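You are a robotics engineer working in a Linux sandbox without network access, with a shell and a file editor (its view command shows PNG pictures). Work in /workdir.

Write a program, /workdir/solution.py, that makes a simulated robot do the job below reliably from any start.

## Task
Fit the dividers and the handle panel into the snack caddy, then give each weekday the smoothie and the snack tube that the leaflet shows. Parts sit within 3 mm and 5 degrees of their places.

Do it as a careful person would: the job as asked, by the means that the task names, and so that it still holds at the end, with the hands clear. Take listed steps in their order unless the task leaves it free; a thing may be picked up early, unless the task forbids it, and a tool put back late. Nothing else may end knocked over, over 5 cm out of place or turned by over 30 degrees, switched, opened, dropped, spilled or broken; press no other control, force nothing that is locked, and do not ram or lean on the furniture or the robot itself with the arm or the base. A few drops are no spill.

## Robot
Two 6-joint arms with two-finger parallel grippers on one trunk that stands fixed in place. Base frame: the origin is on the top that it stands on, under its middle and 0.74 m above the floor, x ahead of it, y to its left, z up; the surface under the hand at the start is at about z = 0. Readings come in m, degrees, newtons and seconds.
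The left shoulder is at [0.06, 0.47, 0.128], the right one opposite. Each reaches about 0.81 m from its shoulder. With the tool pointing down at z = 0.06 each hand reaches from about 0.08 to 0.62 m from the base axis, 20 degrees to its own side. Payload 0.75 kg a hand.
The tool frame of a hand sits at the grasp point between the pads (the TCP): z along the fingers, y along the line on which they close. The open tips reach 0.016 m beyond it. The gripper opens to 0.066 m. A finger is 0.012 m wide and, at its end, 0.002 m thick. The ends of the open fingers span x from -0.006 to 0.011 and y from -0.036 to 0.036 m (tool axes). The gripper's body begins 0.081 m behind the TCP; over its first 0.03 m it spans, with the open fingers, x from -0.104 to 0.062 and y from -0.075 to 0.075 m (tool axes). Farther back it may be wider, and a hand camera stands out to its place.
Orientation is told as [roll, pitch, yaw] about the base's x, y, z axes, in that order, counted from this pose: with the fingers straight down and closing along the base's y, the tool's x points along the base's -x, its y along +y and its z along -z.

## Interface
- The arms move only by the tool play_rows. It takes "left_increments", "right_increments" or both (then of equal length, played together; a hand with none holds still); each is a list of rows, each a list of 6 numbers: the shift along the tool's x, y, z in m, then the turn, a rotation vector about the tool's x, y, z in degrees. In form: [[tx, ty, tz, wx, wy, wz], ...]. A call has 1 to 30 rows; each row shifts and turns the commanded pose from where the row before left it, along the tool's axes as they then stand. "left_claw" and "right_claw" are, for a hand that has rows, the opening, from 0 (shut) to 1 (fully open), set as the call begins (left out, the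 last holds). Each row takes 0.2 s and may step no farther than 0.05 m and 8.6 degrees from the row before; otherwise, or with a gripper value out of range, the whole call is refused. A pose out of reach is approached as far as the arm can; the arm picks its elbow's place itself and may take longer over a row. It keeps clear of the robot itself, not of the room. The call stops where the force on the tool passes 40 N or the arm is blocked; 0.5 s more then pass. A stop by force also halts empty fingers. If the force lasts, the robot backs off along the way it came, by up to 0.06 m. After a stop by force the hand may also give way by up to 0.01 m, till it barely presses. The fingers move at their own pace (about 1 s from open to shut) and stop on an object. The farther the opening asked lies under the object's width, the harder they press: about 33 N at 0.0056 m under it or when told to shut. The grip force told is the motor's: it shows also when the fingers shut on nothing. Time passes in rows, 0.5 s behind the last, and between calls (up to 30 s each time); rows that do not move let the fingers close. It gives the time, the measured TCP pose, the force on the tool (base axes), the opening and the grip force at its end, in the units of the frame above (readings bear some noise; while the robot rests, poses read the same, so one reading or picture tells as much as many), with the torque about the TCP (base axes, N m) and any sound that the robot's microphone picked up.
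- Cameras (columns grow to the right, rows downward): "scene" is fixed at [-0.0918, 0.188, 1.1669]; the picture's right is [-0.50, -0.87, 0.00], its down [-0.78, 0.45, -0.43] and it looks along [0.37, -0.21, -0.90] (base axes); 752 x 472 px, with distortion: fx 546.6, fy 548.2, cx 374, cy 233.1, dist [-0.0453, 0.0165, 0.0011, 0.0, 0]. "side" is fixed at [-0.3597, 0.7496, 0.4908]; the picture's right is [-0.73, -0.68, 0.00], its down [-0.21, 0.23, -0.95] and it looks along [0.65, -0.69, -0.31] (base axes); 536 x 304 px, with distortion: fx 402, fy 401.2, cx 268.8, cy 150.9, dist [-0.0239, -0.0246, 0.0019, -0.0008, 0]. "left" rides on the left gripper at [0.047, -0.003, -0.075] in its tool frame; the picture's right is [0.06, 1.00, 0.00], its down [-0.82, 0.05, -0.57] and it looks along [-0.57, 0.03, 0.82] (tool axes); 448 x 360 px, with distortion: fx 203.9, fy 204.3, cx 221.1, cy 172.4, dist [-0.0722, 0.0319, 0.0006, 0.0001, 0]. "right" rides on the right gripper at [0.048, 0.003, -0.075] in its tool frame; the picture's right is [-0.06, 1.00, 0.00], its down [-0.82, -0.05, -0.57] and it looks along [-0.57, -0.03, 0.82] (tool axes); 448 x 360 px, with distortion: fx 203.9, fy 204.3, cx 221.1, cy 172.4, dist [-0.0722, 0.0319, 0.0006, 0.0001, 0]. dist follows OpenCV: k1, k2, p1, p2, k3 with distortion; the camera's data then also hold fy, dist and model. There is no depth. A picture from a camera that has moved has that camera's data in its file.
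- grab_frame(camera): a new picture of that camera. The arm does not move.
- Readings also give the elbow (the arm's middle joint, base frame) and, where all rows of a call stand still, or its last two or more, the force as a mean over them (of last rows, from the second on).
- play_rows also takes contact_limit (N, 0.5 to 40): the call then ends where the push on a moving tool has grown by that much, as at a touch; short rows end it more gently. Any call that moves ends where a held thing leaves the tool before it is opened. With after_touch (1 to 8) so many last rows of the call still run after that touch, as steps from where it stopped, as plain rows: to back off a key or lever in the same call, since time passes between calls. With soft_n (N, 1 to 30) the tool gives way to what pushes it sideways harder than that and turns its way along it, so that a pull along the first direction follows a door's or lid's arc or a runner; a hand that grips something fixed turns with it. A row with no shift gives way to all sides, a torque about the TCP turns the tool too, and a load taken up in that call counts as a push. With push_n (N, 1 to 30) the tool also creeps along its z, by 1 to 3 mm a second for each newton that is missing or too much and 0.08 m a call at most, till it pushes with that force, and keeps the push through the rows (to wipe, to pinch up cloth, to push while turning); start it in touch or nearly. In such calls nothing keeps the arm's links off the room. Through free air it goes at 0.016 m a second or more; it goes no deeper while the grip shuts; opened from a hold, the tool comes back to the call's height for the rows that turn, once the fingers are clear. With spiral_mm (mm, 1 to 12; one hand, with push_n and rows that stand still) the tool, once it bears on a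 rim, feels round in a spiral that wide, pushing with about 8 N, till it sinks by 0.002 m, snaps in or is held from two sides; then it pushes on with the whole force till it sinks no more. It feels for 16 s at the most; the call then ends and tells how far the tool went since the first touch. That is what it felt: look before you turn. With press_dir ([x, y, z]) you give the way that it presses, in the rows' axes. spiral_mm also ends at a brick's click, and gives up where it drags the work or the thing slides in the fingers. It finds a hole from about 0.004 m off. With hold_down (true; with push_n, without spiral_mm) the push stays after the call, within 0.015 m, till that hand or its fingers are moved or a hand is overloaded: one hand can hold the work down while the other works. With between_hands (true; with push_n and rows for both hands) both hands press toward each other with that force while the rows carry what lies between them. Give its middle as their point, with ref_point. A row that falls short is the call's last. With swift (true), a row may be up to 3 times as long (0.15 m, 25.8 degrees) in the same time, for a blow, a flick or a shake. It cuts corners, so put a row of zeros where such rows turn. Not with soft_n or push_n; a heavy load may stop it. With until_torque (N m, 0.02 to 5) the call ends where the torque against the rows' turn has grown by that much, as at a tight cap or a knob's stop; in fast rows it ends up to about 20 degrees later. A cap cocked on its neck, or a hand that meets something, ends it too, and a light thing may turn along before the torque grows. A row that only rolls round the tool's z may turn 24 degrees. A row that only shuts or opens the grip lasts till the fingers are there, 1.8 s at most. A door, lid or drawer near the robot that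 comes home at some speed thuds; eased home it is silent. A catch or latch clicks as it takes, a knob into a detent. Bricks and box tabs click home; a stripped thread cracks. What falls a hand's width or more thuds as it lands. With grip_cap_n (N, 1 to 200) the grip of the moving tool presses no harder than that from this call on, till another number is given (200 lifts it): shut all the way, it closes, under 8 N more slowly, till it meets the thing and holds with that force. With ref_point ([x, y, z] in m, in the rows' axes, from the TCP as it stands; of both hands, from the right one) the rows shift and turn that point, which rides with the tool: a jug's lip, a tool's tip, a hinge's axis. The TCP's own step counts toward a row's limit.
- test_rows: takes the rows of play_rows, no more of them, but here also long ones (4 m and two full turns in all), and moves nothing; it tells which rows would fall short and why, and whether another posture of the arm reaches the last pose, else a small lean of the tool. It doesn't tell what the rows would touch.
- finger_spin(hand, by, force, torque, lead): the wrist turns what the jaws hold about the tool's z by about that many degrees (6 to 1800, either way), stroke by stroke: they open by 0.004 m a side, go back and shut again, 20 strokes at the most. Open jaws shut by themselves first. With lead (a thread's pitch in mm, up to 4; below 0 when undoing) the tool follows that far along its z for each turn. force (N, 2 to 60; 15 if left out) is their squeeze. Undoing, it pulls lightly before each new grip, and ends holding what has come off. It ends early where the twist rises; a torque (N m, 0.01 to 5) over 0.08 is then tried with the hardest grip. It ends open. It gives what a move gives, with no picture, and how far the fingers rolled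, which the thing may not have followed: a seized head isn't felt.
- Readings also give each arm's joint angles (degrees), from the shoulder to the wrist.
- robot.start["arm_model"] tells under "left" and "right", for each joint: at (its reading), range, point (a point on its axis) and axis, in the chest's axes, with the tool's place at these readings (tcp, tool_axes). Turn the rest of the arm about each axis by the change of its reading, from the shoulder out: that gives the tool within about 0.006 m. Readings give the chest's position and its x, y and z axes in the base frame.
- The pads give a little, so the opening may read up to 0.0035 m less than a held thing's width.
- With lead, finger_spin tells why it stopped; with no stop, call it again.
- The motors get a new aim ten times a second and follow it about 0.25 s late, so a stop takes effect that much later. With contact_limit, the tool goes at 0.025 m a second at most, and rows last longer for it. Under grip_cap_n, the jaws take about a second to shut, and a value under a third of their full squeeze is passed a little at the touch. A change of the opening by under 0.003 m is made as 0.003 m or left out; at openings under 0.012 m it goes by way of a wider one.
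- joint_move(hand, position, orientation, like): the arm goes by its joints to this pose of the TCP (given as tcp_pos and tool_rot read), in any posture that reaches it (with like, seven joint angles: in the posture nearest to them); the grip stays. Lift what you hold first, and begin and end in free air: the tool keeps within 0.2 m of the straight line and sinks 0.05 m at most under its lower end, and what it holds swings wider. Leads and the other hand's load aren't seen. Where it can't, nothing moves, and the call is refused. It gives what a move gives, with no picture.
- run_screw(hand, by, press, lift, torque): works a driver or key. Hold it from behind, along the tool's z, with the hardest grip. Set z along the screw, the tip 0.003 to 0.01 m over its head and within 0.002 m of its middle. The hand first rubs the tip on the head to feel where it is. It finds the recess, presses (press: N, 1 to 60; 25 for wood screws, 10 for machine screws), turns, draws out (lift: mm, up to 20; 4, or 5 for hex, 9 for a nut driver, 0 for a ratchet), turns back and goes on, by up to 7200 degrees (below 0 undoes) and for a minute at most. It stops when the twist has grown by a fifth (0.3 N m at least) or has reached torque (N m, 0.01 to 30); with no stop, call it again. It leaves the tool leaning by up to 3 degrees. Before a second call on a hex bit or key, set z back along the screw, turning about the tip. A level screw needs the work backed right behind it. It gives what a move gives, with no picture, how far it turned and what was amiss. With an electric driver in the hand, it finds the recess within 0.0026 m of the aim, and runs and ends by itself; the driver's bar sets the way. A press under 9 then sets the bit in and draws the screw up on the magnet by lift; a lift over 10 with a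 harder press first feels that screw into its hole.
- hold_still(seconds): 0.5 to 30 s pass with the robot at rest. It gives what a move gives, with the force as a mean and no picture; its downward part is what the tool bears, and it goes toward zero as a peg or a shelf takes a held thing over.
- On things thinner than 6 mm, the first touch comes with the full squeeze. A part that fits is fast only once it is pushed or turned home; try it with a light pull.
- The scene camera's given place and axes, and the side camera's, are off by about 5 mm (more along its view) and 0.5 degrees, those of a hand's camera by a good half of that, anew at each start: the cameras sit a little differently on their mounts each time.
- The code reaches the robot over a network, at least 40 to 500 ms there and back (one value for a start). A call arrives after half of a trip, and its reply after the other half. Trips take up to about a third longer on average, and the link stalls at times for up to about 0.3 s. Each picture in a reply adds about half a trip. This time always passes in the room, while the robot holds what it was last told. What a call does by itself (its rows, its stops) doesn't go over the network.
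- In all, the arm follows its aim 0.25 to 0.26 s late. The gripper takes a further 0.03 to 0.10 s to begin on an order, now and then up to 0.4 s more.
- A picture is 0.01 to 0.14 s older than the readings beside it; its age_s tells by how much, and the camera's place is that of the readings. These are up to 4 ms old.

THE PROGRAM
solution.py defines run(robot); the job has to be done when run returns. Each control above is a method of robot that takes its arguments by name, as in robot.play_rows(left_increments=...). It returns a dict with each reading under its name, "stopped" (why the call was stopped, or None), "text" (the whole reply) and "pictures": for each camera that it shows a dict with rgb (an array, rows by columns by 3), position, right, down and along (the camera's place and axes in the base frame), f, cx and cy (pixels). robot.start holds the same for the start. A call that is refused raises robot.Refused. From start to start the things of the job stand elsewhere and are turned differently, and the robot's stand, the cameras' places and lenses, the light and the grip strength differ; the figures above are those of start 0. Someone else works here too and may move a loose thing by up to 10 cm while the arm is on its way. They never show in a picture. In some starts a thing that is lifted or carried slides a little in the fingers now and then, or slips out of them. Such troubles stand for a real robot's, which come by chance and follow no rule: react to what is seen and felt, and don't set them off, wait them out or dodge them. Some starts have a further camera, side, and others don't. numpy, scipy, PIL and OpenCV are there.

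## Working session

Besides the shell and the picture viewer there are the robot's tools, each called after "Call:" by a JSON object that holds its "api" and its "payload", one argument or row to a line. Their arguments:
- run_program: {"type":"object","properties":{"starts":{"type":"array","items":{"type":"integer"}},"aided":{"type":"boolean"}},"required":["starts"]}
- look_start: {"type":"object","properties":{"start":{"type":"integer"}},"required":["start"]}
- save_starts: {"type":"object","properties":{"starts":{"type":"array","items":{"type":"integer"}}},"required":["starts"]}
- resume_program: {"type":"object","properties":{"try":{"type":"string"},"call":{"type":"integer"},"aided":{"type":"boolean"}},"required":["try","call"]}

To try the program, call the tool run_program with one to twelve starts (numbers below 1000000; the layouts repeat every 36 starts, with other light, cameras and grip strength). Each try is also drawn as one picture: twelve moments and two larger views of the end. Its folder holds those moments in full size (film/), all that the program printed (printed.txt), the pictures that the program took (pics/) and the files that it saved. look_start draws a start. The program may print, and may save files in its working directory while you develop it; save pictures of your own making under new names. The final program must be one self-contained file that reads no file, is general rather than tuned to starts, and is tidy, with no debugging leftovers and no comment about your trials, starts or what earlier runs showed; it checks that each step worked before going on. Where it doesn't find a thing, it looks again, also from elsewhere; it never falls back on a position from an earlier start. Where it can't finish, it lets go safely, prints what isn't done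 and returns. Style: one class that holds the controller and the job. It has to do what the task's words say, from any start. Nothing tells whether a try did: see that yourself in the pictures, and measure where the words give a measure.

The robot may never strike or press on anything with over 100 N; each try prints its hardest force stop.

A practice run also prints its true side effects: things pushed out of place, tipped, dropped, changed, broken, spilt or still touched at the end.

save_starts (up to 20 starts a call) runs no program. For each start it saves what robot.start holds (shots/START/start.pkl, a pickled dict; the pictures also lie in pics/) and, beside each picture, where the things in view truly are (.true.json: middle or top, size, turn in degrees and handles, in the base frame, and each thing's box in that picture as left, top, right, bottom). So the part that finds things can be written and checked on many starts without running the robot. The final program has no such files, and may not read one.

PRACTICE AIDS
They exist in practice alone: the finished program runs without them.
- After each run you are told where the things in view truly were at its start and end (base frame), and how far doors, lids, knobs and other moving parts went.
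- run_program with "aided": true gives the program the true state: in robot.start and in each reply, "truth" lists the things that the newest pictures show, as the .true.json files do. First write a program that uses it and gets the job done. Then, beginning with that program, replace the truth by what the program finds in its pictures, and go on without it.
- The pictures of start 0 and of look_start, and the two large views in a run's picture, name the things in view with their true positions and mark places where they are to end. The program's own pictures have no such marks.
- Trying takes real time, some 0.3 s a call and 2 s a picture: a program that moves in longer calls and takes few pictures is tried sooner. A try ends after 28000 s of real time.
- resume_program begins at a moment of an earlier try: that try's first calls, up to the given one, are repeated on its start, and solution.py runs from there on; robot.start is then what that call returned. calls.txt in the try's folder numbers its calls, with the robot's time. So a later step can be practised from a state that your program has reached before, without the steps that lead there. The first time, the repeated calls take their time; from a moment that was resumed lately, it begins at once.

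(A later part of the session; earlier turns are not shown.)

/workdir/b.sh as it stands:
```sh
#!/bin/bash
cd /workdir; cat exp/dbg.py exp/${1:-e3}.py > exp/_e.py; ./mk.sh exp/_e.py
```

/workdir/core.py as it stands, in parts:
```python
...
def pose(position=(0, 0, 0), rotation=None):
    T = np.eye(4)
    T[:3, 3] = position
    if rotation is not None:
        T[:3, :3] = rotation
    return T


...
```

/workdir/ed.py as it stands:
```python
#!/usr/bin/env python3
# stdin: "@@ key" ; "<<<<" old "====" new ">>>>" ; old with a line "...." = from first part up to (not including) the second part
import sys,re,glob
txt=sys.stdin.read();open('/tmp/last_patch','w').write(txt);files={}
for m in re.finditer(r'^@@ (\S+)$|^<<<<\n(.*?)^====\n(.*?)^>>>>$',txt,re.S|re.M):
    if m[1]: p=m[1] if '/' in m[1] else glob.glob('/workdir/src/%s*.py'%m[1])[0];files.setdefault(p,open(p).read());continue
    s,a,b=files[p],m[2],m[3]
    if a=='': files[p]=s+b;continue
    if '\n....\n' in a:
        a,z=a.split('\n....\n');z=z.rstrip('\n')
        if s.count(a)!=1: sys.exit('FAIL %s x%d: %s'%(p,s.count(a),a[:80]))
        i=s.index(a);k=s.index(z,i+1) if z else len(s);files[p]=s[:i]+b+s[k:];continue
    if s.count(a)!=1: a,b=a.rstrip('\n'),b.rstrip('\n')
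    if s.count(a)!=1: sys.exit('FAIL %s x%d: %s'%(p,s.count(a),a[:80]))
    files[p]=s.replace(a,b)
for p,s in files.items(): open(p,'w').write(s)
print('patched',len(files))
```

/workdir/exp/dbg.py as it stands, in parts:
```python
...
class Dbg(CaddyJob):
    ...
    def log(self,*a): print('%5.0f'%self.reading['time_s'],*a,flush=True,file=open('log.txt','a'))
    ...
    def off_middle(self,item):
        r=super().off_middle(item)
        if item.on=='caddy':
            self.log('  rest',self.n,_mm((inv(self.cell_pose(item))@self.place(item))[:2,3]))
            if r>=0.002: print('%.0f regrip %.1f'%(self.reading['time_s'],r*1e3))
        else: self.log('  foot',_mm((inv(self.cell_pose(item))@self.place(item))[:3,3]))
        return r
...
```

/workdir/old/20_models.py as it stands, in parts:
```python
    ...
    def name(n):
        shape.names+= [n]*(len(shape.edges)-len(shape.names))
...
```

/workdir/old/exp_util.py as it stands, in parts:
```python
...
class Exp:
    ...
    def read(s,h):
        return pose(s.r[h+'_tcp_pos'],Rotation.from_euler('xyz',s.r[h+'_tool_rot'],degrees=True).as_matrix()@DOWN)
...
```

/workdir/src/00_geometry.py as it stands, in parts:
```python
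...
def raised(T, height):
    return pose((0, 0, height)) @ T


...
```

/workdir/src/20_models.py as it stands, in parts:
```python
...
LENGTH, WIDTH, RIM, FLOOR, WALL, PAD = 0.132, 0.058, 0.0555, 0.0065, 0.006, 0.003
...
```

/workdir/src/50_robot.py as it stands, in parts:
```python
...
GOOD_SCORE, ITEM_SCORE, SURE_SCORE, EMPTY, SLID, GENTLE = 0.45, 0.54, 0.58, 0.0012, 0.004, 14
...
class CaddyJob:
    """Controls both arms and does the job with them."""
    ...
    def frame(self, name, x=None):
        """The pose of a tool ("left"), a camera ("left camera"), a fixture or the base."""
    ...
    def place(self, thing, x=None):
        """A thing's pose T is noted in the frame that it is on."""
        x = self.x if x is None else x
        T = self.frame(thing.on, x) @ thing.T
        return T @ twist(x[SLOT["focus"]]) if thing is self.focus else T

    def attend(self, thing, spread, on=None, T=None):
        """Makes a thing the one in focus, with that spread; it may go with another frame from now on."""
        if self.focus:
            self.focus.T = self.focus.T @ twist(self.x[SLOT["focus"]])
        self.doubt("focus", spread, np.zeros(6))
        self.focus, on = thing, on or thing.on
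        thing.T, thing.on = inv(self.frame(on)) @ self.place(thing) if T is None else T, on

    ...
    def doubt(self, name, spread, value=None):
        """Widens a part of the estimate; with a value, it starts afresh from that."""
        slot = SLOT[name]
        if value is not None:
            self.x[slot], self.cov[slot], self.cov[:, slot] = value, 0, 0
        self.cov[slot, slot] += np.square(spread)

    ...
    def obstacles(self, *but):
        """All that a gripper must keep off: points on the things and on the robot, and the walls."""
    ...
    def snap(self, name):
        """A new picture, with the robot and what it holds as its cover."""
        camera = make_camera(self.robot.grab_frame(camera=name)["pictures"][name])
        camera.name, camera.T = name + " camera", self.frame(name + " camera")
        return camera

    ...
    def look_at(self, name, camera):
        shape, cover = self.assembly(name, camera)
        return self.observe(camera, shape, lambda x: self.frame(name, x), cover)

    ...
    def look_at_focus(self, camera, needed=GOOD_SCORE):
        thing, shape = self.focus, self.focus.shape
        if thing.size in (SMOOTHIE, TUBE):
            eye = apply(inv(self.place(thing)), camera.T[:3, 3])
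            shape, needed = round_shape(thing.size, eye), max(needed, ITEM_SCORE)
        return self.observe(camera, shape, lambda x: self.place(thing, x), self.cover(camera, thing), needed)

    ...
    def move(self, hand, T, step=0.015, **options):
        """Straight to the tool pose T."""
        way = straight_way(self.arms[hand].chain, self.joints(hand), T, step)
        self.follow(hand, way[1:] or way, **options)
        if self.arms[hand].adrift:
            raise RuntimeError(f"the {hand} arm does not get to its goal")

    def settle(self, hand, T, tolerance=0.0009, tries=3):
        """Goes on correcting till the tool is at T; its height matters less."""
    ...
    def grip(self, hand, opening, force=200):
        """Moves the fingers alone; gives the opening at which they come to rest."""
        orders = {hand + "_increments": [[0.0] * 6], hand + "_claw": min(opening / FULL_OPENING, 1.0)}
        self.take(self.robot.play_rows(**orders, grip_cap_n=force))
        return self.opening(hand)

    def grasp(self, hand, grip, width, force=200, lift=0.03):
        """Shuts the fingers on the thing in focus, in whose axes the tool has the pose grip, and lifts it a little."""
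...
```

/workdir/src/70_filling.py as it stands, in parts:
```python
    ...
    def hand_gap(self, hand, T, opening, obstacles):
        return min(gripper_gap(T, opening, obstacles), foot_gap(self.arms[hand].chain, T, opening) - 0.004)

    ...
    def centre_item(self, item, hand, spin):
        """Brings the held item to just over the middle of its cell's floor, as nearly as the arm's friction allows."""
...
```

```bash
cd /workdir && grep -n "SMOOTHIE =\|TUBE =\|TOP_LEANS\|CELLS =\|DEPTH\b.*=\|FLOOR.*=" src/*.py | head -20; grep -n "def item_grips" -A32 src/*.py; grep -n "def confirm" -A22 src/*.py; grep -n "def watch" -A22 src/*.py; cat t61.py; cat exp/e9.py | tail -30
```

```text
src/20_models.py:6:LENGTH, WIDTH, RIM, FLOOR, WALL, PAD = 0.132, 0.058, 0.0555, 0.0065, 0.006, 0.003
src/20_models.py:7:DEPTH = RIM - FLOOR
src/20_models.py:16:CELLS = [(x, y) for y in (0.026, -0.026) for x in (0, -0.05, 0.05, -0.1, 0.1)]
src/20_models.py:34:        add_edge(side, (end, face, FLOOR), (end, face, top), weight=0.3)
src/20_models.py:39:            add_edge(side, (a, face, FLOOR), (b, face, FLOOR), weight=0.3)
src/20_models.py:42:                add_edge(side, (g + s * gap, face, FLOOR), (g + s * gap, face, top), darker=(-s, 0, 0), weight=1.5)
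src/25_items.py:7:SMOOTHIE = Record(height=0.1, radius=0.0196, top=(0.096, 0.0276), body=(0.058, 0.0392),
src/25_items.py:11:TUBE = Record(height=0.082, radius=0.0182, top=(0.0785, 0.0368), body=(0.054, 0.036), rings=((0.0015, 0.0186),),
src/25_items.py:14:TOP_LEANS, BODY_LEANS = (0, 10, 20, 30), (42, 52, 70, 90, 110, 130, 138)
src/25_items.py:27:    leans = [lean for lean in TOP_LEANS + BODY_LEANS if -55 < lean - angle < (45 if lying else 55)]
src/25_items.py:30:        height, width = size.top if abs(lean) in TOP_LEANS else size.body
src/70_filling.py:15:                 if not cell or abs(grip.lean) in TOP_LEANS]
src/70_filling.py:231:            self.move(hand, self.over_cell(item, spin, DEPTH - 0.014), 0.004, free=False)
src/25_items.py:23:def item_grips(size, angle, cramped):
src/25_items.py-24-    """Ways to hold an item that is tilted by that angle: the lean against its axis, the spin about it, the width held
src/25_items.py-25-    and the unspun tool pose. Where a lying item is cramped, the fingers may be set aside, so as to roll it clear."""
src/25_items.py-26-    grips, lying = [], abs(angle - 90) < 1
src/25_items.py-27-    leans = [lean for lean in TOP_LEANS + BODY_LEANS if -55 < lean - angle < (45 if lying else 55)]
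src/25_items.py-28-    offsets = (0, -0.005, 0.005) if lying and cramped else (0,)
src/25_items.py-29-    for lean in sorted({sign * lean for lean in leans for sign in (-1, 1)}):
src/25_items.py-30-        height, width = size.top if abs(lean) in TOP_LEANS else size.body
src/25_items.py-31-        T = tool_pose((0, 0, np.interp(abs(lean), (70, 130, 138), (height, 0.025, 0.012))), 0, lean) @ inv(PADS)
src/25_items.py-32-        spins = 180 * (lean < 0) + np.array([0, -15, 15]) if lying else range(0, 360, 15)
src/25_items.py-33-        grips += [Record(lean=lean, spin=flat_pose(0, 0, spin) @ pose((0, offset, 0)), offset=offset, width=width, T=T,
src/25_items.py-34-                         key=(lean, spin, offset)) for spin in spins for offset in offsets]
src/25_items.py-35-    return grips
src/25_items.py-36-
src/25_items.py-37-
src/25_items.py-38-def core_points(size):
src/25_items.py-39-    return np.outer(np.linspace(0, 1, 5), (0, 0, size.height))
src/25_items.py-40-
src/25_items.py-41-
src/25_items.py-42-def round_shape(size, eye=None):
src/25_items.py-43-    """An item with its outline as seen from the eye; without an eye, with edges all over it."""
src/25_items.py-44-    shape = new_shape()
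src/25_items.py-45-    for bands in (size.bands[:-1], size.bands[-1:]):
src/25_items.py-46-        add_solid(shape, np.vstack([ring(band[k + 1], band[k], 12) for band in bands for k in (0, 2)]))
src/25_items.py-47-    for z, radius in size.rings + (size.bands[-1][2:4],):
src/25_items.py-48-        corners = ring(1.006 * radius, z, 24)
src/25_items.py-49-        for a, b in zip(corners, np.roll(corners, -1, 0)):
src/25_items.py-50-            add_edge(shape, a, b, weight=1.0 if z > 0.01 else 0.5)
src/25_items.py-51-    for z0, r0, z1, r1, _ in size.bands:
src/25_items.py-52-        if eye is None:
src/25_items.py-53-            angles = np.arange(0, 360, 22.5)
src/25_items.py-54-        else:
src/25_items.py-55-            grazing = (r0 + (r1 - r0) / (z1 - z0) * (eye[2] - z0)) / max(np.hypot(eye[0], eye[1]), 1e-6)
src/60_parts.py:254:    def confirm(self, thing, hands, spread, tolerance):
src/60_parts.py-255-        """Makes sure that a thing that has been let go sits where it belongs in the caddy."""
src/60_parts.py-256-        T = thing.T
src/60_parts.py-257-        for cameras in chained([[self.snap(hand) for hand in hands]], zip(islice(self.caddy_views(hands[0], 62), 3))):
src/60_parts.py-258-            try:
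src/60_parts.py-259-                self.check("caddy", *cameras)
src/60_parts.py-260-            except RuntimeError:
src/60_parts.py-261-                self.seek("caddy")
src/60_parts.py-262-                continue
src/60_parts.py-263-            self.attend(thing, spread)
src/60_parts.py-264-            seen = any([self.look_at_focus(camera, 0.5) for camera in cameras])
src/60_parts.py-265-            height = self.place(thing)[2, 3] - T[2, 3]
src/60_parts.py-266-            self.attend(thing, np.zeros(6), T=T)
src/60_parts.py-267-            if seen and height < tolerance:
src/60_parts.py-268-                return
src/60_parts.py-269-        self.lose(thing)
src/60_parts.py-270-        raise RuntimeError(f"the {thing.name} does not sit in its place")
src/60_parts.py:205:    def watch(self, hands, turn=3.0):
src/60_parts.py-206-        """Looks at the caddy and at the held thing, which may have turned by about so much; True if that is seen."""
src/60_parts.py-207-        self.loosen((0.002, 0.0001, 0.002, 0.1, turn, 0.1))
src/60_parts.py-208-        cameras = [self.snap(hand) for hand in hands]
src/60_parts.py-209-        self.check("caddy", *cameras)
src/60_parts.py-210-        return any([self.look_at_focus(camera) for camera in cameras])
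src/60_parts.py-211-
src/60_parts.py-212-    def heights(self, part, seat):
src/60_parts.py-213-        """How high the two lower corners of a plate are over its seat."""
src/60_parts.py-214-        corners = [(side * part.size.length, 0, 0) for side in (-1, 1)]
src/60_parts.py-215-        return apply(inv(self.frame("caddy") @ seat) @ self.place(part), corners)[:, 2]
src/60_parts.py-216-
src/60_parts.py-217-    def lower_plate(self, part, seat, start, end, rounds, sway):
src/60_parts.py-218-        """Lowers the held plate over its seat while it circles and twists a little, so that it does not bind."""
src/60_parts.py-219-        poses = []
src/60_parts.py-220-        for share in np.linspace(0, 1, 8 * rounds + 1)[1:]:
src/60_parts.py-221-            angle, size = 2 * np.pi * rounds * share, sway * min(1, 4 * (1 - share))
src/60_parts.py-222-            yaw = np.degrees(size * np.sin(1.5 * angle) / part.size.length)
src/60_parts.py-223-            wobble = flat_pose(size * np.cos(angle), size * np.sin(angle), yaw)
src/60_parts.py-224-            poses.append(self.over(part.on, self.frame("caddy") @ seat @ wobble, start + share * (end - start)))
src/60_parts.py-225-        self.trace(part.on, poses)
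src/60_parts.py-226-
src/60_parts.py-227-    def seat_plate(self, part, hand, seat):
# centring: per item, rounds, last foot estimate, rest estimate, truth at rest, truth at end (all in tool axes: x away from the camera)
exec(open("t59.py").read().split("if __name__")[0])
rows=[]
for r in sorted(sum((glob.glob('runs/%s_*'%a) for a in sys.argv[1].split(',')),[])):
    run=r[5:];L=open(r+'/log.txt').read()
    if 'STEP fill' not in L: continue
    last=max(int(f[-7:-4]) for f in glob.glob(r+'/s???.pkl'));end=snapshot(run,last)[2];feet=[]
    for l in L[L.index('STEP fill'):].split('\n'):
        nums=lambda: np.array(re.search(r'\[(.*)\]',l).group(1).split(),float)
        if ' foot ' in l and nums()[2]<14: feet.append(nums())
        if ' rest ' in l:
            n=int(l.split()[2]);j,cam,tr=snapshot(run,n);it=j.focus
            tool=inv(j.frame('caddy'))@j.frame(cam.name.split()[0]);R=rot('z',90-bearing(tool[:,1]))[:2,:2]
            rows.append(dict(run=run,n=n,name=it.name,lean=it.hold.grip.lean,k=len(feet),foot=R@feet[-1][:2],z=feet[-1][2],rest=R@nums(),true=R@off(tr,it),end=R@off(end,it)));feet=[]
np.set_printoptions(precision=1,suppress=True)
for x in rows:
    if len(sys.argv)>2 or max(np.linalg.norm(x[k]) for k in('rest','true','end'))>2: print(x['run'][4:],x['n'],x['name'][:3],x['lean'],'k',x['k'],'foot',x['foot'],x['z'],'rest',x['rest'],'true',x['true'],'end',x['end'])
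np.set_printoptions(precision=2)
for kind in('smoothie','tube'):
    g=lambda k:np.array([x[k] for x in rows if kind in x['name']]);ok=np.linalg.norm(g('rest'),axis=1)<2
    f=lambda v:'%s±%s'%(np.nanmean(v,0),np.nanstd(v,0))
    print(kind,len(ok),'regrips',(~ok).sum(),'rounds',np.bincount(g('k')),'rest-true',f(g('rest')-g('true')),'foot-true',f(g('foot')-g('true')),'end-true',f((g('end')-g('true'))[ok]),'end',f(g('end')[ok]))
            g=min(GROOVES,key=lambda g:abs(g*1e3-p[0]))*1e3
            A+=[(1/.4,0,0),(0,1/.45,np.radians(g)/.45),(0,0,1/.45)];b+=[(p[0]-g)/.4,p[1]/.45,wrap(t['yaw']-yaw,90)/.45]
        if t['name']=='handle panel' and abs(p[1])<3: A+=[(0,1/.38,0),(0,0,1/.32)];b+=[p[1]/.38,wrap(t['yaw']-yaw,90)/.32]
    v=np.linalg.lstsq(np.array(A),np.array(b),rcond=None)[0]
    return flat_pose(*c,yaw)@flat_pose(*v[:2]/1e3,v[2])
def verdict(tr):
    C=inv(caddy_true(tr));bad=[];worst=0
    want={n:[] for n in KINDS}
    for x,a,b in zip((-.1,-.05,0,.05,.1),('strawberry','mango','blueberry','strawberry','mango'),('raisin','pistachio','apricot','cashew','almond')):
        want[a+' smoothie'].append((x,.026,.0565));want[b+' tube'].append((x,-.026,.0475))
    want['divider']=[(x,0,.031) for x in GROOVES];want['handle panel']=[(0,0,.069)];n=0
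    for t in tr:
        if t['name'] in want:
            n+=1;p=apply(C,t['centre']);d=min((p-w for w in want[t['name']]),key=np.linalg.norm)
            if np.linalg.norm(d)>0.003 or t['tilt']>5: bad.append('%s %.1f/%d'%(t['name'][:3],np.linalg.norm(d)*1e3,t['tilt']))
            else: worst=max(worst,np.linalg.norm(d))
    return ('OK' if not bad and n==15 else 'BAD %d '%n+'; '.join(bad))+' worst %.1f'%(worst*1e3)
class Fake(Dbg):
    faked=0
    def put_item(self,item,hold,goal):
        if item.size is SMOOTHIE and goal.role=='cell' and not self.faked and sum(i.on=='caddy' for i in self.items)>=2:
            self.faked=1;item.taken.width=0.038;self.attend(item,np.zeros(6),T=item.T@pose((0,0,0.038)));self.log('FAKE',hold.grip.lean)
            self.move(hold.hand,raised(self.frame(hold.hand),0.05))
        return super().put_item(item,hold,goal)
def run(robot):
    j=Fake(robot)
    try: j.run()
    except Exception: j.log(traceback.format_exc());print(traceback.format_exc()[-600:])
    j.snap('scene');v=verdict(j.truth) if j.truth else ''
    j.log('END cpu %.0f'%time.process_time(),v);print(v)
```

```bash
cd /workdir && cat runs/037_measured.txt runs/038_measured.txt | cut -c1-250; cat measure.py; ls runs | tail -30; df -h . | tail -1
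```

```text
583811 parts 1.6 mm 0 deg; snacks 1.9 mm; caddy moved 2 mm 1 deg
157641 parts 1.2 mm 0 deg; snacks 2.3 mm; caddy moved 1 mm 9 deg
134510 parts 1.4 mm 1 deg; snacks 2.0 mm; caddy moved 5 mm 10 deg
753764 parts 1.0 mm 0 deg; snacks 2.0 mm; caddy moved 1 mm 9 deg
397808 parts 1.4 mm 1 deg; snacks 2.1 mm; caddy moved 2 mm 0 deg
627786 parts 1.4 mm 0 deg; snacks 1.5 mm; caddy moved 2 mm 1 deg
511450 parts 1.0 mm 0 deg; snacks 1.5 mm; caddy moved 6 mm 2 deg
808659 parts 1.0 mm 0 deg; snacks 1.0 mm; caddy moved 33 mm 9 deg
164717 parts 0.9 mm 1 deg; snacks 1.6 mm; caddy moved 1 mm 1 deg
456628 parts 1.4 mm 0 deg; snacks 2.4 mm; caddy moved 5 mm 0 deg
29202 parts 1.4 mm 1 deg; snacks 2.3 mm; caddy moved 4 mm 0 deg
964810 parts 1.0 mm 0 deg; snacks 1.4 mm; caddy moved 1 mm 0 deg
228672 parts 1.0 mm 0 deg; snacks 1.2 mm; caddy moved 29 mm 10 deg
90290 parts 1.2 mm 0 deg; snacks 3.4 mm; caddy moved 2 mm 0 deg
349719 parts 0.2 mm 0 deg; snacks 2.1 mm; caddy moved 2 mm 0 deg
479616 parts 1.4 mm 1 deg; snacks 1.4 mm; caddy moved 3 mm 1 deg
398836 parts 1.1 mm 0 deg; snacks 2.7 mm; caddy moved 2 mm 0 deg
40129 parts 1.0 mm 0 deg; snacks 1.5 mm; caddy moved 0 mm 0 deg
134741 parts 1.5 mm 1 deg; snacks 2.2 mm; caddy moved 2 mm 0 deg
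67664 parts 1.0 mm 0 deg; snacks 1.8 mm; caddy moved 21 mm 10 deg
877706 parts 1.0 mm 0 deg; snacks 3.8 mm; caddy moved 22 mm 11 deg
933777 parts 1.6 mm 0 deg; snacks 2.1 mm; caddy moved 0 mm 0 deg
717715 parts 1.5 mm 1 deg; snacks 2.0 mm; caddy moved 13 mm 1 deg
613373 parts 1.0 mm 0 deg; snacks 1.9 mm; caddy moved 9 mm 1 deg
# rows: start | caddy start x y yaw | caddy end x y yaw | 4 dividers x y yaw | panel x y yaw | 10 items x y (reply order); all heights read as seated
import sys,numpy as np
names='str man blu str man rai pis apr cas alm'.split()
want={'str':[(-100,26),(50,26)],'man':[(-50,26),(100,26)],'blu':[(0,26)],'rai':[(-100,-26)],'pis':[(-50,-26)],'apr':[(0,-26)],'cas':[(50,-26)],'alm':[(100,-26)]}
wrap=lambda a,p:(a+p/2)%p-p/2
for l in sys.stdin:
    s,c0,c,d,p,i=[np.array(x.split(),float) for x in l.split('|')]
    a=np.radians(c[2]);R=np.array([[np.cos(a),np.sin(a)],[-np.sin(a),np.cos(a)]]);loc=lambda v:R@(v[:2]-c[:2])
    d=d.reshape(4,3);dl=sorted(map(loc,d),key=lambda v:v[0])
    dp=max([np.hypot(v[0]-g,v[1]) for v,g in zip(dl,(-75,-25,25,75))]+[np.hypot(*loc(p))])
    da=max(abs(wrap(np.r_[d[:,2]-90,p[2]]-c[2],180)))
    it=max(min(np.hypot(*(loc(v)-w)) for w in want[n]) for n,v in zip(names,i.reshape(10,2)))
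    print(int(s[0]),'parts %.1f mm %d deg; snacks %.1f mm; caddy moved %.0f mm %d deg'%(dp,da,it,np.hypot(*(c-c0)[:2]),abs(wrap(c[2]-c0[2],360))))
036_start700928
036_start908568
036_start949470
037_measured.txt
037_start134510
037_start157641
037_start164717
037_start29202
037_start397808
037_start456628
037_start511450
037_start583811
037_start627786
037_start753764
037_start808659
037_start964810
038_measured.txt
038_rows.txt
038_start134741
038_start228672
038_start349719
038_start398836
038_start40129
038_start479616
038_start613373
038_start67664
038_start717715
038_start877706
038_start90290
038_start933777
/dev/vda        252G   14G   68G  18% /
```

```bash
cd /workdir && ./ed.py <<'E'
@@ 70
<<<<
        tool = self.place(item) @ hold.grip.T
        self.settle(hand, raised(tool, 0.024), 0.0015)
        self.move(hand, tool, 0.008)
        self.settle(hand, tool, 0.0012)
        self.grasp(hand, hold.grip.T, hold.grip.width, GENTLE)
        item.moved = True
        item.failed.pop()
        return True
====
        self.come_down(hand, self.place(item) @ hold.grip.T, 0.0015)
        self.grasp(hand, hold.grip.T, hold.grip.width, GENTLE)
        item.moved = True
        item.failed.pop()
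        return True

    def come_down(self, hand, tool, tolerance):
        """Lines the open fingers up over an item and lowers them round it, to the given tool pose."""
        self.settle(hand, raised(tool, 0.024), tolerance)
        self.move(hand, tool, 0.008)
        self.settle(hand, tool, 0.0012)
>>>>
<<<<
    def rests_aside(self, item, camera):
....
    def stand_by_cap(self, item, hand):
====
    def rests_aside(self, item, camera, tolerance):
        """Whether a picture shows that the item in focus stands or leans beside the middle of its cell."""
        self.doubt("caddy", (0.001, 0.001, 0.5))
        for leeway in (np.zeros(6), (0.002, 0.002, 0.002, 2, 2, 0)) if self.look_at("caddy", camera) else ():
            self.doubt("focus", leeway)
            if self.look_at_focus(camera):
                return self.off_middle(item) > tolerance
        return False

    def stand_item(self, item, hold):
        """Lets go of the held item in its cell and looks at it, from there and from higher up.
        If it has come to rest beside the middle, the fingers take it again."""
        hand, middle = hold.hand, pose((*item.cell, FLOOR - 0.001)) @ hold.grip.spin
        for tolerance in (0.002, 0.002, 0.002, 0.0024, np.inf):
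            self.centre_item(item, hand, hold.grip.spin)
            self.attend(item, (0.003, 0.003, 0.0002, 0.1, 0.1, 0.01), "caddy", middle)
            self.grip(hand, hold.opening, GENTLE)
            if self.rests_aside(item, self.snap(hand), tolerance):
                self.settle(hand, self.place(item) @ hold.grip.T)
            else:
                self.move(hand, raised(self.frame(hand), 0.05), 0.01, free=False)
                self.doubt("focus", (0.0007, 0.0007, 0, 0, 0, 0))
                if not self.rests_aside(item, self.snap(hand), tolerance + 0.0004):
                    break
                tool = self.place(item) @ hold.grip.T
                room = self.hand_gap(hand, tool, hold.opening, self.obstacles(item))
                self.grip(hand, hold.opening + np.clip(room, 0, 0.008), GENTLE)
                self.come_down(hand, tool, 0.0009)
            self.grasp(hand, hold.grip.T, hold.grip.width, GENTLE, 0.006)
        self.attend(item, np.zeros(6))

>>>>
@@ exp/dbg.py
<<<<
            if r>=0.002: print('%.0f regrip %.1f'%(self.reading['time_s'],r*1e3))
====
>>>>
<<<<
    def meets_other(self,hand,way):
====
    def rests_aside(self,item,camera,tolerance):
        r=super().rests_aside(item,camera,tolerance)
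        if r: self.log('  REGRIP',tolerance)
        if r and tolerance>0: print('%.0f regrip %.1f/%.1f'%(self.reading['time_s'],CaddyJob.off_middle(self,item)*1e3,tolerance*1e3))
        return r
    def meets_other(self,hand,way):
>>>>
E
sed -n '/def rests_aside/,/def stand_by_cap/p' src/70_filling.py | tail -8; grep -n "def off_middle" -A14 exp/dbg.py
python3 - <<'E'
s=open('/workdir/exp/e3.py').read()
s=s.replace("def run(robot):\n    j=Dbg(robot)","""class Force(Dbg):
    def rests_aside(self,item,camera,tolerance):
        high=self.frame(camera.name.split()[0])[2,3]>item.size.height+0.03
        if high and not getattr(item,'forced',0): item.forced=1;tolerance=-1
        return super().rests_aside(item,camera,tolerance)
def run(robot):
    j=Force(robot)""")
open('/workdir/exp/e10.py','w').write(s)
E
grep -n "def grip" -A5 src/50_robot.py; ./b.sh e10
```

```text
patched 2
                tool = self.place(item) @ hold.grip.T
                room = self.hand_gap(hand, tool, hold.opening, self.obstacles(item))
                self.grip(hand, hold.opening + np.clip(room, 0, 0.008), GENTLE)
                self.come_down(hand, tool, 0.0009)
            self.grasp(hand, hold.grip.T, hold.grip.width, GENTLE, 0.006)
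        self.attend(item, np.zeros(6))

    def stand_by_cap(self, item, hand):
61:    def off_middle(self,item):
62-        r=super().off_middle(item)
63-        if item.on=='caddy':
64-            self.log('  rest',self.n,_mm((inv(self.cell_pose(item))@self.place(item))[:2,3]))
65-        else: self.log('  foot',_mm((inv(self.cell_pose(item))@self.place(item))[:3,3]))
66-        return r
67-    def rests_aside(self,item,camera,tolerance):
68-        r=super().rests_aside(item,camera,tolerance)
69-        if r: self.log('  REGRIP',tolerance)
70-        if r and tolerance>0: print('%.0f regrip %.1f/%.1f'%(self.reading['time_s'],CaddyJob.off_middle(self,item)*1e3,tolerance*1e3))
71-        return r
72-    def meets_other(self,hand,way):
73-        r=super().meets_other(hand,way);other=arm_balls(self.arms[OTHER[hand]].chain,self.joints(OTHER[hand]))
74-        g=np.array([ball_gap(arm_balls(self.arms[hand].chain,q),other) for q in way])
75-        if g.min()<0.02: self.log('  armgap',hand,_mm([g[0],g.min(),g[-1]]),r)
454:    def grip(self, hand, opening, force=200):
455-        """Moves the fingers alone; gives the opening at which they come to rest."""
456-        orders = {hand + "_increments": [[0.0] * 6], hand + "_claw": min(opening / FULL_OPENING, 1.0)}
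457-        self.take(self.robot.play_rows(**orders, grip_cap_n=force))
458-        return self.opening(hand)
459-
2493 solution.py
```

Call:
{"api": "run_program", "payload": {
  "starts": [877706,90290,398836,456628],
  "aided": true
}}

```text
start 877706: the program ran to its end; ended at 1295 s after 764 calls; force stops 0; side effects: none; picture: runs/039_start877706/film.png
truly, at the start (base frame, m): snack caddy middle [0.286, -0.015, 0.028], turned -156.0 degrees; divider middle [0.293, 0.342, 0.034], turned 0.0 degrees; divider middle [0.293, 0.282, 0.034], turned 0.0 degrees; divider middle [0.293, 0.222, 0.034], turned 0.0 degrees; divider middle [0.293, 0.162, 0.034], turned 0.0 degrees; handle panel middle [0.408, 0.252, 0.072], turned -90.0 degrees; strawberry smoothie middle [0.398, -0.305, 0.059], turned -80.0 degrees; mango smoothie middle [0.424, -0.182, 0.05], turned 177.0 degrees; blueberry smoothie middle [0.408, -0.249, 0.059], turned -87.0 degrees; strawberry smoothie middle [0.436, -0.462, 0.059], turned -77.0 degrees; mango smoothie middle [0.509, -0.39, 0.02], turned -91.0 degrees; raisin tube middle [0.143, -0.265, 0.041], turned 99.0 degrees; pistachio tube middle [0.26, -0.436, 0.05], turned 84.0 degrees; apricot tube middle [0.274, -0.376, 0.05], turned -119.0 degrees; cashew tube middle [0.328, -0.232, 0.05], turned -43.0 degrees; almond tube middle [0.258, -0.249, 0.05], turned -108.0 degrees
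truly, at the end (base frame, m): snack caddy middle [0.287, 0.004, 0.028], turned -166.0 degrees; divider middle [0.215, -0.015, 0.031], turned -76.0 degrees; divider middle [0.263, -0.003, 0.031], turned -76.0 degrees; divider middle [0.312, 0.01, 0.031], turned -76.0 degrees; divider middle [0.361, 0.022, 0.031], turned -76.0 degrees; handle panel middle [0.288, 0.004, 0.069], turned 14.0 degrees; strawberry smoothie middle [0.246, -0.034, 0.056], turned -20.0 degrees; mango smoothie middle [0.343, -0.01, 0.056], turned -110.0 degrees; blueberry smoothie middle [0.295, -0.022, 0.056], turned 164.0 degrees; strawberry smoothie middle [0.39, 0.006, 0.056], turned -34.0 degrees; mango smoothie middle [0.197, -0.046, 0.056], turned 168.0 degrees; raisin tube middle [0.378, 0.053, 0.047], turned -129.0 degrees; pistachio tube middle [0.329, 0.041, 0.047], turned 129.0 degrees; apricot tube middle [0.281, 0.028, 0.047], turned -50.0 degrees; cashew tube middle [0.234, 0.017, 0.047], turned 38.0 degrees; almond tube middle [0.184, 0.003, 0.047], turned -124.0 degrees
394 regrip 2.7/2.0
558 Looking again, as the right arm reports: stopped in row 5 (right hand): the held thing left the tool.
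704 regrip 2.3/2.0
945 Looking again, as the right arm reports: stopped in row 5 (right hand): the held thing left the tool.
989 Looking again, as the right arm reports: stopped in row 5 (right hand): the held thing left the tool.
1098 Looking again, as the right arm reports: stopped in row 5 (right hand): the held thing left the tool.
BAD 15 str 3.3/0 worst 1.7

start 90290: the program ran to its end; ended at 824 s after 644 calls; force stops 0; side effects: none; picture: runs/039_start90290/film.png
truly, at the start (base frame, m): snack caddy middle [0.309, -0.026, 0.028], turned -18.0 degrees; divider middle [0.293, 0.342, 0.034], turned 0.0 degrees; divider middle [0.293, 0.282, 0.034], turned 0.0 degrees; divider middle [0.293, 0.222, 0.034], turned 0.0 degrees; divider middle [0.293, 0.162, 0.034], turned 0.0 degrees; handle panel middle [0.408, 0.252, 0.072], turned -90.0 degrees; strawberry smoothie middle [0.378, -0.314, 0.059], turned -179.0 degrees; mango smoothie middle [0.333, -0.249, 0.059], turned -96.0 degrees; blueberry smoothie middle [0.408, -0.249, 0.059], turned -87.0 degrees; strawberry smoothie middle [0.382, -0.467, 0.059], turned -111.0 degrees; mango smoothie middle [0.408, -0.381, 0.059], turned -69.0 degrees; raisin tube middle [0.059, -0.259, 0.041], turned 28.0 degrees; pistachio tube middle [0.345, -0.392, 0.05], turned 70.0 degrees; apricot tube middle [0.255, -0.345, 0.05], turned 168.0 degrees; cashew tube middle [0.319, -0.321, 0.05], turned -57.0 degrees; almond tube middle [0.258, -0.249, 0.05], turned -108.0 degrees
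truly, at the end (base frame, m): snack caddy middle [0.307, -0.025, 0.028], turned -17.0 degrees; divider middle [0.236, -0.003, 0.031], turned -107.0 degrees; divider middle [0.284, -0.018, 0.031], turned -107.0 degrees; divider middle [0.331, -0.032, 0.031], turned -107.0 degrees; divider middle [0.378, -0.047, 0.031], turned -107.0 degrees; handle panel middle [0.307, -0.025, 0.069], turned 163.0 degrees; strawberry smoothie middle [0.363, -0.015, 0.056], turned -167.0 degrees; mango smoothie middle [0.267, 0.015, 0.056], turned -54.0 degrees; blueberry smoothie middle [0.315, 0.002, 0.056], turned -44.0 degrees; strawberry smoothie middle [0.221, 0.03, 0.056], turned -39.0 degrees; mango smoothie middle [0.412, -0.031, 0.056], turned -10.0 degrees; raisin tube middle [0.204, -0.019, 0.047], turned 178.0 degrees; pistachio tube middle [0.251, -0.035, 0.047], turned 84.0 degrees; apricot tube middle [0.299, -0.049, 0.047], turned 76.0 degrees; cashew tube middle [0.347, -0.065, 0.047], turned -14.0 degrees; almond tube middle [0.396, -0.08, 0.047], turned 55.0 degrees
543 regrip 2.7/2.0
554 regrip 2.4/2.0
638 regrip 2.2/2.0
807 regrip 2.2/2.0
OK worst 2.3

start 398836: the program ran to its end; ended at 970 s after 617 calls; force stops 0; side effects: none; picture: runs/039_start398836/film.png
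truly, at the start (base frame, m): snack caddy middle [0.252, -0.066, 0.028], turned -29.0 degrees; divider middle [0.293, 0.342, 0.034], turned 0.0 degrees; divider middle [0.293, 0.282, 0.034], turned 0.0 degrees; divider middle [0.293, 0.222, 0.034], turned 0.0 degrees; divider middle [0.293, 0.162, 0.034], turned 0.0 degrees; handle panel middle [0.408, 0.252, 0.072], turned -90.0 degrees; strawberry smoothie middle [0.416, -0.316, 0.059], turned -100.0 degrees; mango smoothie middle [0.336, -0.257, 0.059], turned -91.0 degrees; blueberry smoothie middle [0.41, -0.25, 0.059], turned -82.0 degrees; strawberry smoothie middle [0.333, -0.458, 0.059], turned 134.0 degrees; mango smoothie middle [0.422, -0.382, 0.059], turned -64.0 degrees; raisin tube middle [0.251, -0.339, 0.05], turned -118.0 degrees; pistachio tube middle [0.348, -0.389, 0.05], turned -79.0 degrees; apricot tube middle [0.168, -0.385, 0.041], turned 103.0 degrees; cashew tube middle [0.342, -0.323, 0.05], turned -95.0 degrees; almond tube middle [0.267, -0.25, 0.05], turned 82.0 degrees
truly, at the end (base frame, m): snack caddy middle [0.253, -0.067, 0.028], turned -29.0 degrees; divider middle [0.274, -0.08, 0.031], turned -119.0 degrees; divider middle [0.318, -0.104, 0.031], turned -119.0 degrees; divider middle [0.231, -0.055, 0.031], turned -119.0 degrees; divider middle [0.188, -0.031, 0.031], turned -119.0 degrees; handle panel middle [0.253, -0.067, 0.069], turned 151.0 degrees; strawberry smoothie middle [0.309, -0.069, 0.056], turned -66.0 degrees; mango smoothie middle [0.223, -0.021, 0.056], turned -74.0 degrees; blueberry smoothie middle [0.265, -0.045, 0.056], turned -50.0 degrees; strawberry smoothie middle [0.18, 0.004, 0.056], turned -164.0 degrees; mango smoothie middle [0.352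, -0.095, 0.056], turned -18.0 degrees; raisin tube middle [0.152, -0.041, 0.047], turned 95.0 degrees; pistachio tube middle [0.197, -0.066, 0.047], turned -34.0 degrees; apricot tube middle [0.241, -0.091, 0.047], turned -74.0 degrees; cashew tube middle [0.284, -0.115, 0.047], turned -19.0 degrees; almond tube middle [0.328, -0.139, 0.047], turned 144.0 degrees
372 regrip 2.3/2.0
512 regrip 2.3/2.0
OK worst 2.0

start 456628: the program ran to its end; ended at 1392 s after 888 calls; force stops 0; side effects: none; picture: runs/039_start456628/film.png
truly, at the start (base frame, m): snack caddy middle [0.241, -0.002, 0.028], turned -24.0 degrees; divider middle [0.293, 0.342, 0.034], turned 0.0 degrees; divider middle [0.293, 0.282, 0.034], turned 0.0 degrees; divider middle [0.293, 0.222, 0.034], turned 0.0 degrees; divider middle [0.293, 0.162, 0.034], turned 0.0 degrees; handle panel middle [0.408, 0.252, 0.072], turned -90.0 degrees; strawberry smoothie middle [0.411, -0.178, 0.05], turned 121.0 degrees; mango smoothie middle [0.346, -0.241, 0.059], turned 109.0 degrees; blueberry smoothie middle [0.408, -0.249, 0.059], turned -87.0 degrees; strawberry smoothie middle [0.321, -0.56, 0.019], turned 176.0 degrees; mango smoothie middle [0.436, -0.342, 0.059], turned 41.0 degrees; raisin tube middle [0.124, -0.27, 0.041], turned 83.0 degrees; pistachio tube middle [0.333, -0.381, 0.05], turned -84.0 degrees; apricot tube middle [0.258, -0.334, 0.05], turned -78.0 degrees; cashew tube middle [0.419, -0.417, 0.05], turned -48.0 degrees; almond tube middle [0.258, -0.249, 0.05], turned -108.0 degrees
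truly, at the end (base frame, m): snack caddy middle [0.245, -0.001, 0.028], turned -25.0 degrees; divider middle [0.268, -0.012, 0.031], turned -115.0 degrees; divider middle [0.313, -0.033, 0.031], turned -115.0 degrees; divider middle [0.222, 0.009, 0.031], turned 65.0 degrees; divider middle [0.177, 0.03, 0.031], turned 65.0 degrees; handle panel middle [0.245, -0.002, 0.069], turned 155.0 degrees; strawberry smoothie middle [0.302, 0.001, 0.056], turned 146.0 degrees; mango smoothie middle [0.21, 0.044, 0.056], turned 143.0 degrees; blueberry smoothie middle [0.255, 0.021, 0.056], turned -68.0 degrees; strawberry smoothie middle [0.164, 0.065, 0.056], turned -57.0 degrees; mango smoothie middle [0.347, -0.02, 0.056], turned 76.0 degrees; raisin tube middle [0.143, 0.018, 0.047], turned 149.0 degrees; pistachio tube middle [0.188, -0.005, 0.047], turned -81.0 degrees; apricot tube middle [0.234, -0.027, 0.047], turned 92.0 degrees; cashew tube middle [0.279, -0.048, 0.047], turned 31.0 degrees; almond tube middle [0.325, -0.066, 0.047], turned 107.0 degrees
311 Looking again, as the right arm reports: stopped in row 5 (right hand): the held thing left the tool.
425 Looking again, as the right arm reports: stopped in row 5 (right hand): the held thing left the tool.
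581 regrip 2.1/2.0
594 regrip 2.0/2.0
608 regrip 4.0/2.0
717 regrip 2.5/2.0
731 regrip 2.0/2.0
818 regrip 2.4/2.0
835 regrip 3.0/2.0
919 regrip 3.4/2.0
933 regrip 2.0/2.0
1040 Looking again, as the right arm reports: stopped in row 5 (right hand): the held thing left the tool.
1133 regrip 2.2/2.0
OK worst 2.1
```

```bash
cd /workdir && for r in 877706 456628; do echo == $r; grep -n "TROUBLE" -B7 runs/039_start$r/log.txt | cut -c1-170; done
```

```text
== 877706
508-  547     obs 128 right e104  0.84/88 [0.6 0.1 0.4] [ 0.  -0.4 -0. ]
509-  550     go right 3 [ 434. -459.  143.] miss [-0.7  0.9 -1.3] [-0.1  0.1  0.3] F [0.2, 0.5, 2.0]  o44.2
510-  550     obs 129 right e104  0.80/109 [ 1.9 -0.2  0.5] [-0.  -0.5  0. ]
511-  552     go right 1 [ 434. -459.  136.] miss [-1.2  1.1 -1.4] [-0.2 -0.3 -0. ] F [1.1, 0.7, 2.8]  o44.2
512-  553     go right 3 [ 434. -459.  112.] miss [ 0.3 -0.1 -0.4] [ 0.1 -0.1 -0.1] F [0.8, 0.5, 2.4]  o44.2
513-  555     grip right [ 0 14] -> 0.027 13.2
514-  558     go right 4 [ 435. -460.  142.] miss [2.3 1.2 5.5] [-0.4 -0.9 -0.4] F [1.7, 1.5, -1.8] ADRIFT o0.0
515:  558 TROUBLE RuntimeError('the right arm reports: stopped in row 5 (right hand): the held thing left the tool')
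--
871-  936     go right 3 [ 332. -318.  142.] miss [0.8 0.5 0.9] [ 0.1 -0.2 -0. ] F [0.7, 0.6, 2.3]  o45.0
872-  936     obs 196 right e104  0.79/86 [ 0.3  0.  -0.8] [ 0.1  0.1 -0. ]
873-  938     go right 1 [ 333. -318.  135.] miss [-0.3 -1.   0.3] [-0.  -0.2 -0. ] F [0.3, 0.7, 2.5]  o45.0
874-  939     go right 4 [ 333. -318.  111.] miss [ 0.4 -0.7 -0.4] [ 0.   0.2 -0. ] F [1.1, 0.1, 1.5]  o45.0
875-  941     grip right [ 0 14] -> 0.027 12.0
876-  943     go right 4 [ 333. -319.  139.] miss [0.9 1.1 1.1] [-0.   0.1 -0. ] F [0.3, 0.4, -3.6]  o27.0
877-  945     go right 22 [199. -50. 245.] miss [ 133.8 -268.4  -14.1] [-0.1 -0.3 29.3] F [-0.8, 0.4, -3.1] ADRIFT o12.0
878:  945 TROUBLE RuntimeError('the right arm reports: stopped in row 5 (right hand): the held thing left the tool')
--
899-  978     obs 201 right e54  0.78/46 [ 0.2 -0.1 -0.2] [-0.1 -0.1  0. ]
900-  981     go right 3 [ 276. -372.  123.] miss [ 0.1 -0.5  0. ] [-0.  -0.3 -0.1] F [0.5, 0.0, 2.6]  o54.0
901-  981     obs 202 right e54  0.72/50 [ 0.  -0.2 -0.1] [0.  0.1 0. ]
902-  983     go right 1 [ 277. -372.  117.] miss [-0.1 -0.4  0.8] [ 0.1 -0.  -0.1] F [0.4, 0.4, 2.2]  o54.0
903-  985     go right 4 [ 277. -372.   93.] miss [-0.5 -0.1 -0.1] [-0.2  0.   0.2] F [-0.3, 0.9, 2.8]  o54.0
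904-  987     grip right [ 0 14] -> 0.036 12.1
905-  989     go right 4 [ 276. -373.  122.] miss [-1.2 -1.4 -0.3] [ 0.2  0.6 -0. ] F [1.0, 0.3, -2.8] ADRIFT o24.5
906:  989 TROUBLE RuntimeError('the right arm reports: stopped in row 5 (right hand): the held thing left the tool')
--
1007- 1087     obs 221 right e104  0.84/100 [1.  0.2 0.5] [ 0.1 -0.8 -0. ]
1008- 1090     go right 2 [ 437. -460.  144.] miss [0.6 0.3 0.3] [ 0.1 -0.2 -0.2] F [1.3, 0.1, 1.7]  o45.0
1009- 1090     obs 222 right e104  0.80/108 [ 0.4 -0.3  0.1] [ 0.  -0.1 -0. ]
1010- 1091     go right 1 [ 437. -460.  138.] miss [-0.3  0.2  0.6] [ 0.1 -0.  -0. ] F [-3.3, 0.9, 0.2]  o45.0
1011- 1093     go right 4 [ 437. -460.  114.] miss [-0.4 -0.3  0.7] [-0.1 -0.1  0.1] F [0.8, 1.3, 2.2]  o45.0
1012- 1095     grip right [ 0 14] -> 0.0272 12.4
1013- 1098     go right 4 [ 437. -460.  143.] miss [-0.1  0.5  2.9] [-0.  -0.5  0.1] F [-1.6, 0.8, -0.5] ADRIFT o7.0
1014: 1098 TROUBLE RuntimeError('the right arm reports: stopped in row 5 (right hand): the held thing left the tool')
== 456628
239-  300     obs 76 right e102  0.78/61 [0.2 0.1 0.4] [ 0.1 -0.2  0. ]
240-  303     go right 2 [ 409. -251.  143.] miss [-0.4 -0.3  0.8] [ 0.   0.3 -0.1] F [0.7, -0.5, 2.6]  o45.0
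241-  303     obs 77 right e104  0.82/90 [ 0.7  0.5 -1.1] [ 0.  0. -0.]
242-  305     go right 1 [ 410. -250.  136.] miss [-0.  -0.8 -0.1] [0.1 0.  0.2] F [0.1, 0.6, 2.1]  o45.0
243-  306     go right 3 [ 410. -250.  112.] miss [ 0.9  0.4 -0.5] [-0.   0.1 -0.2] F [0.2, 1.4, 1.9]  o45.0
244-  308     grip right [ 0 14] -> 0.0273 12.6
245-  311     go right 4 [ 410. -249.  140.] miss [0.6 0.8 1. ] [-0.   0.3 -0.2] F [-1.4, -0.5, -0.4] ADRIFT o7.2
246:  311 TROUBLE RuntimeError('the right arm reports: stopped in row 5 (right hand): the held thing left the tool')
--
349-  414     obs 96 right e102  0.80/56 [ 0.3 -0.1  0.4] [-0.  -0.2  0. ]
350-  418     go right 3 [ 416. -178.  135.] miss [-2.1  0.1 -3.3] [-0.1  0.4 -0.1] F [-2.8, -1.3, 0.0]  o44.4
351-  418     obs 97 right e104  0.79/87 [-0.4 -0.   0.1] [ 0.  -0.1  0. ]
352-  420     go right 1 [ 416. -178.  129.] miss [ 0.4 -1.1 -1. ] [ 0.1 -0.1 -0.2] F [1.7, 1.6, 1.7]  o44.4
353-  421     go right 3 [ 416. -178.  105.] miss [ 0.2 -0.8  1.7] [ 0.1 -0.2 -0. ] F [0.8, 0.5, 2.7]  o44.4
354-  423     grip right [ 0 14] -> 0.027 12.9
355-  425     go right 4 [ 414. -180.  133.] miss [-0.2 -0.4 -0.4] [ 0.1 -0.1  0. ] F [-0.5, 0.1, -3.2] ADRIFT o17.7
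356:  425 TROUBLE RuntimeError('the right arm reports: stopped in row 5 (right hand): the held thing left the tool')
--
1095- 1030     obs 216 right e104  0.67/83 [-0.3 -0.   0.1] [-0.  -0.1 -0. ]
1096- 1033     go right 2 [ 320. -555.   58.] miss [-0.7  0.7 -1.4] [ 0.1 -0.2  0.1] F [0.2, -0.1, 1.9]  o56.1
1097- 1033     obs 217 right e104  0.67/95 [ 0.6 -0.2 -0. ] [-0.1 -0.1 -0. ]
1098- 1035     go right 1 [ 320. -555.   52.] miss [ 1.   0.5 -1.1] [ 0.  -0.1 -0.3] F [0.3, -0.6, 2.1]  o56.1
1099- 1036     go right 3 [ 320. -555.   28.] miss [-0.4 -0.5 -0.6] [-0.1 -0.1 -0.1] F [0.6, 0.7, 1.0]  o56.1
1100- 1038     grip right [ 0 14] -> 0.0378 12.8
1101- 1040     go right 4 [ 320. -556.   57.] miss [ 2.5 -1.8  0.5] [0.2 0.2 0.1] F [0.4, 0.7, -2.5] ADRIFT o24.6
1102: 1040 TROUBLE RuntimeError('the right arm reports: stopped in row 5 (right hand): the held thing left the tool')
```

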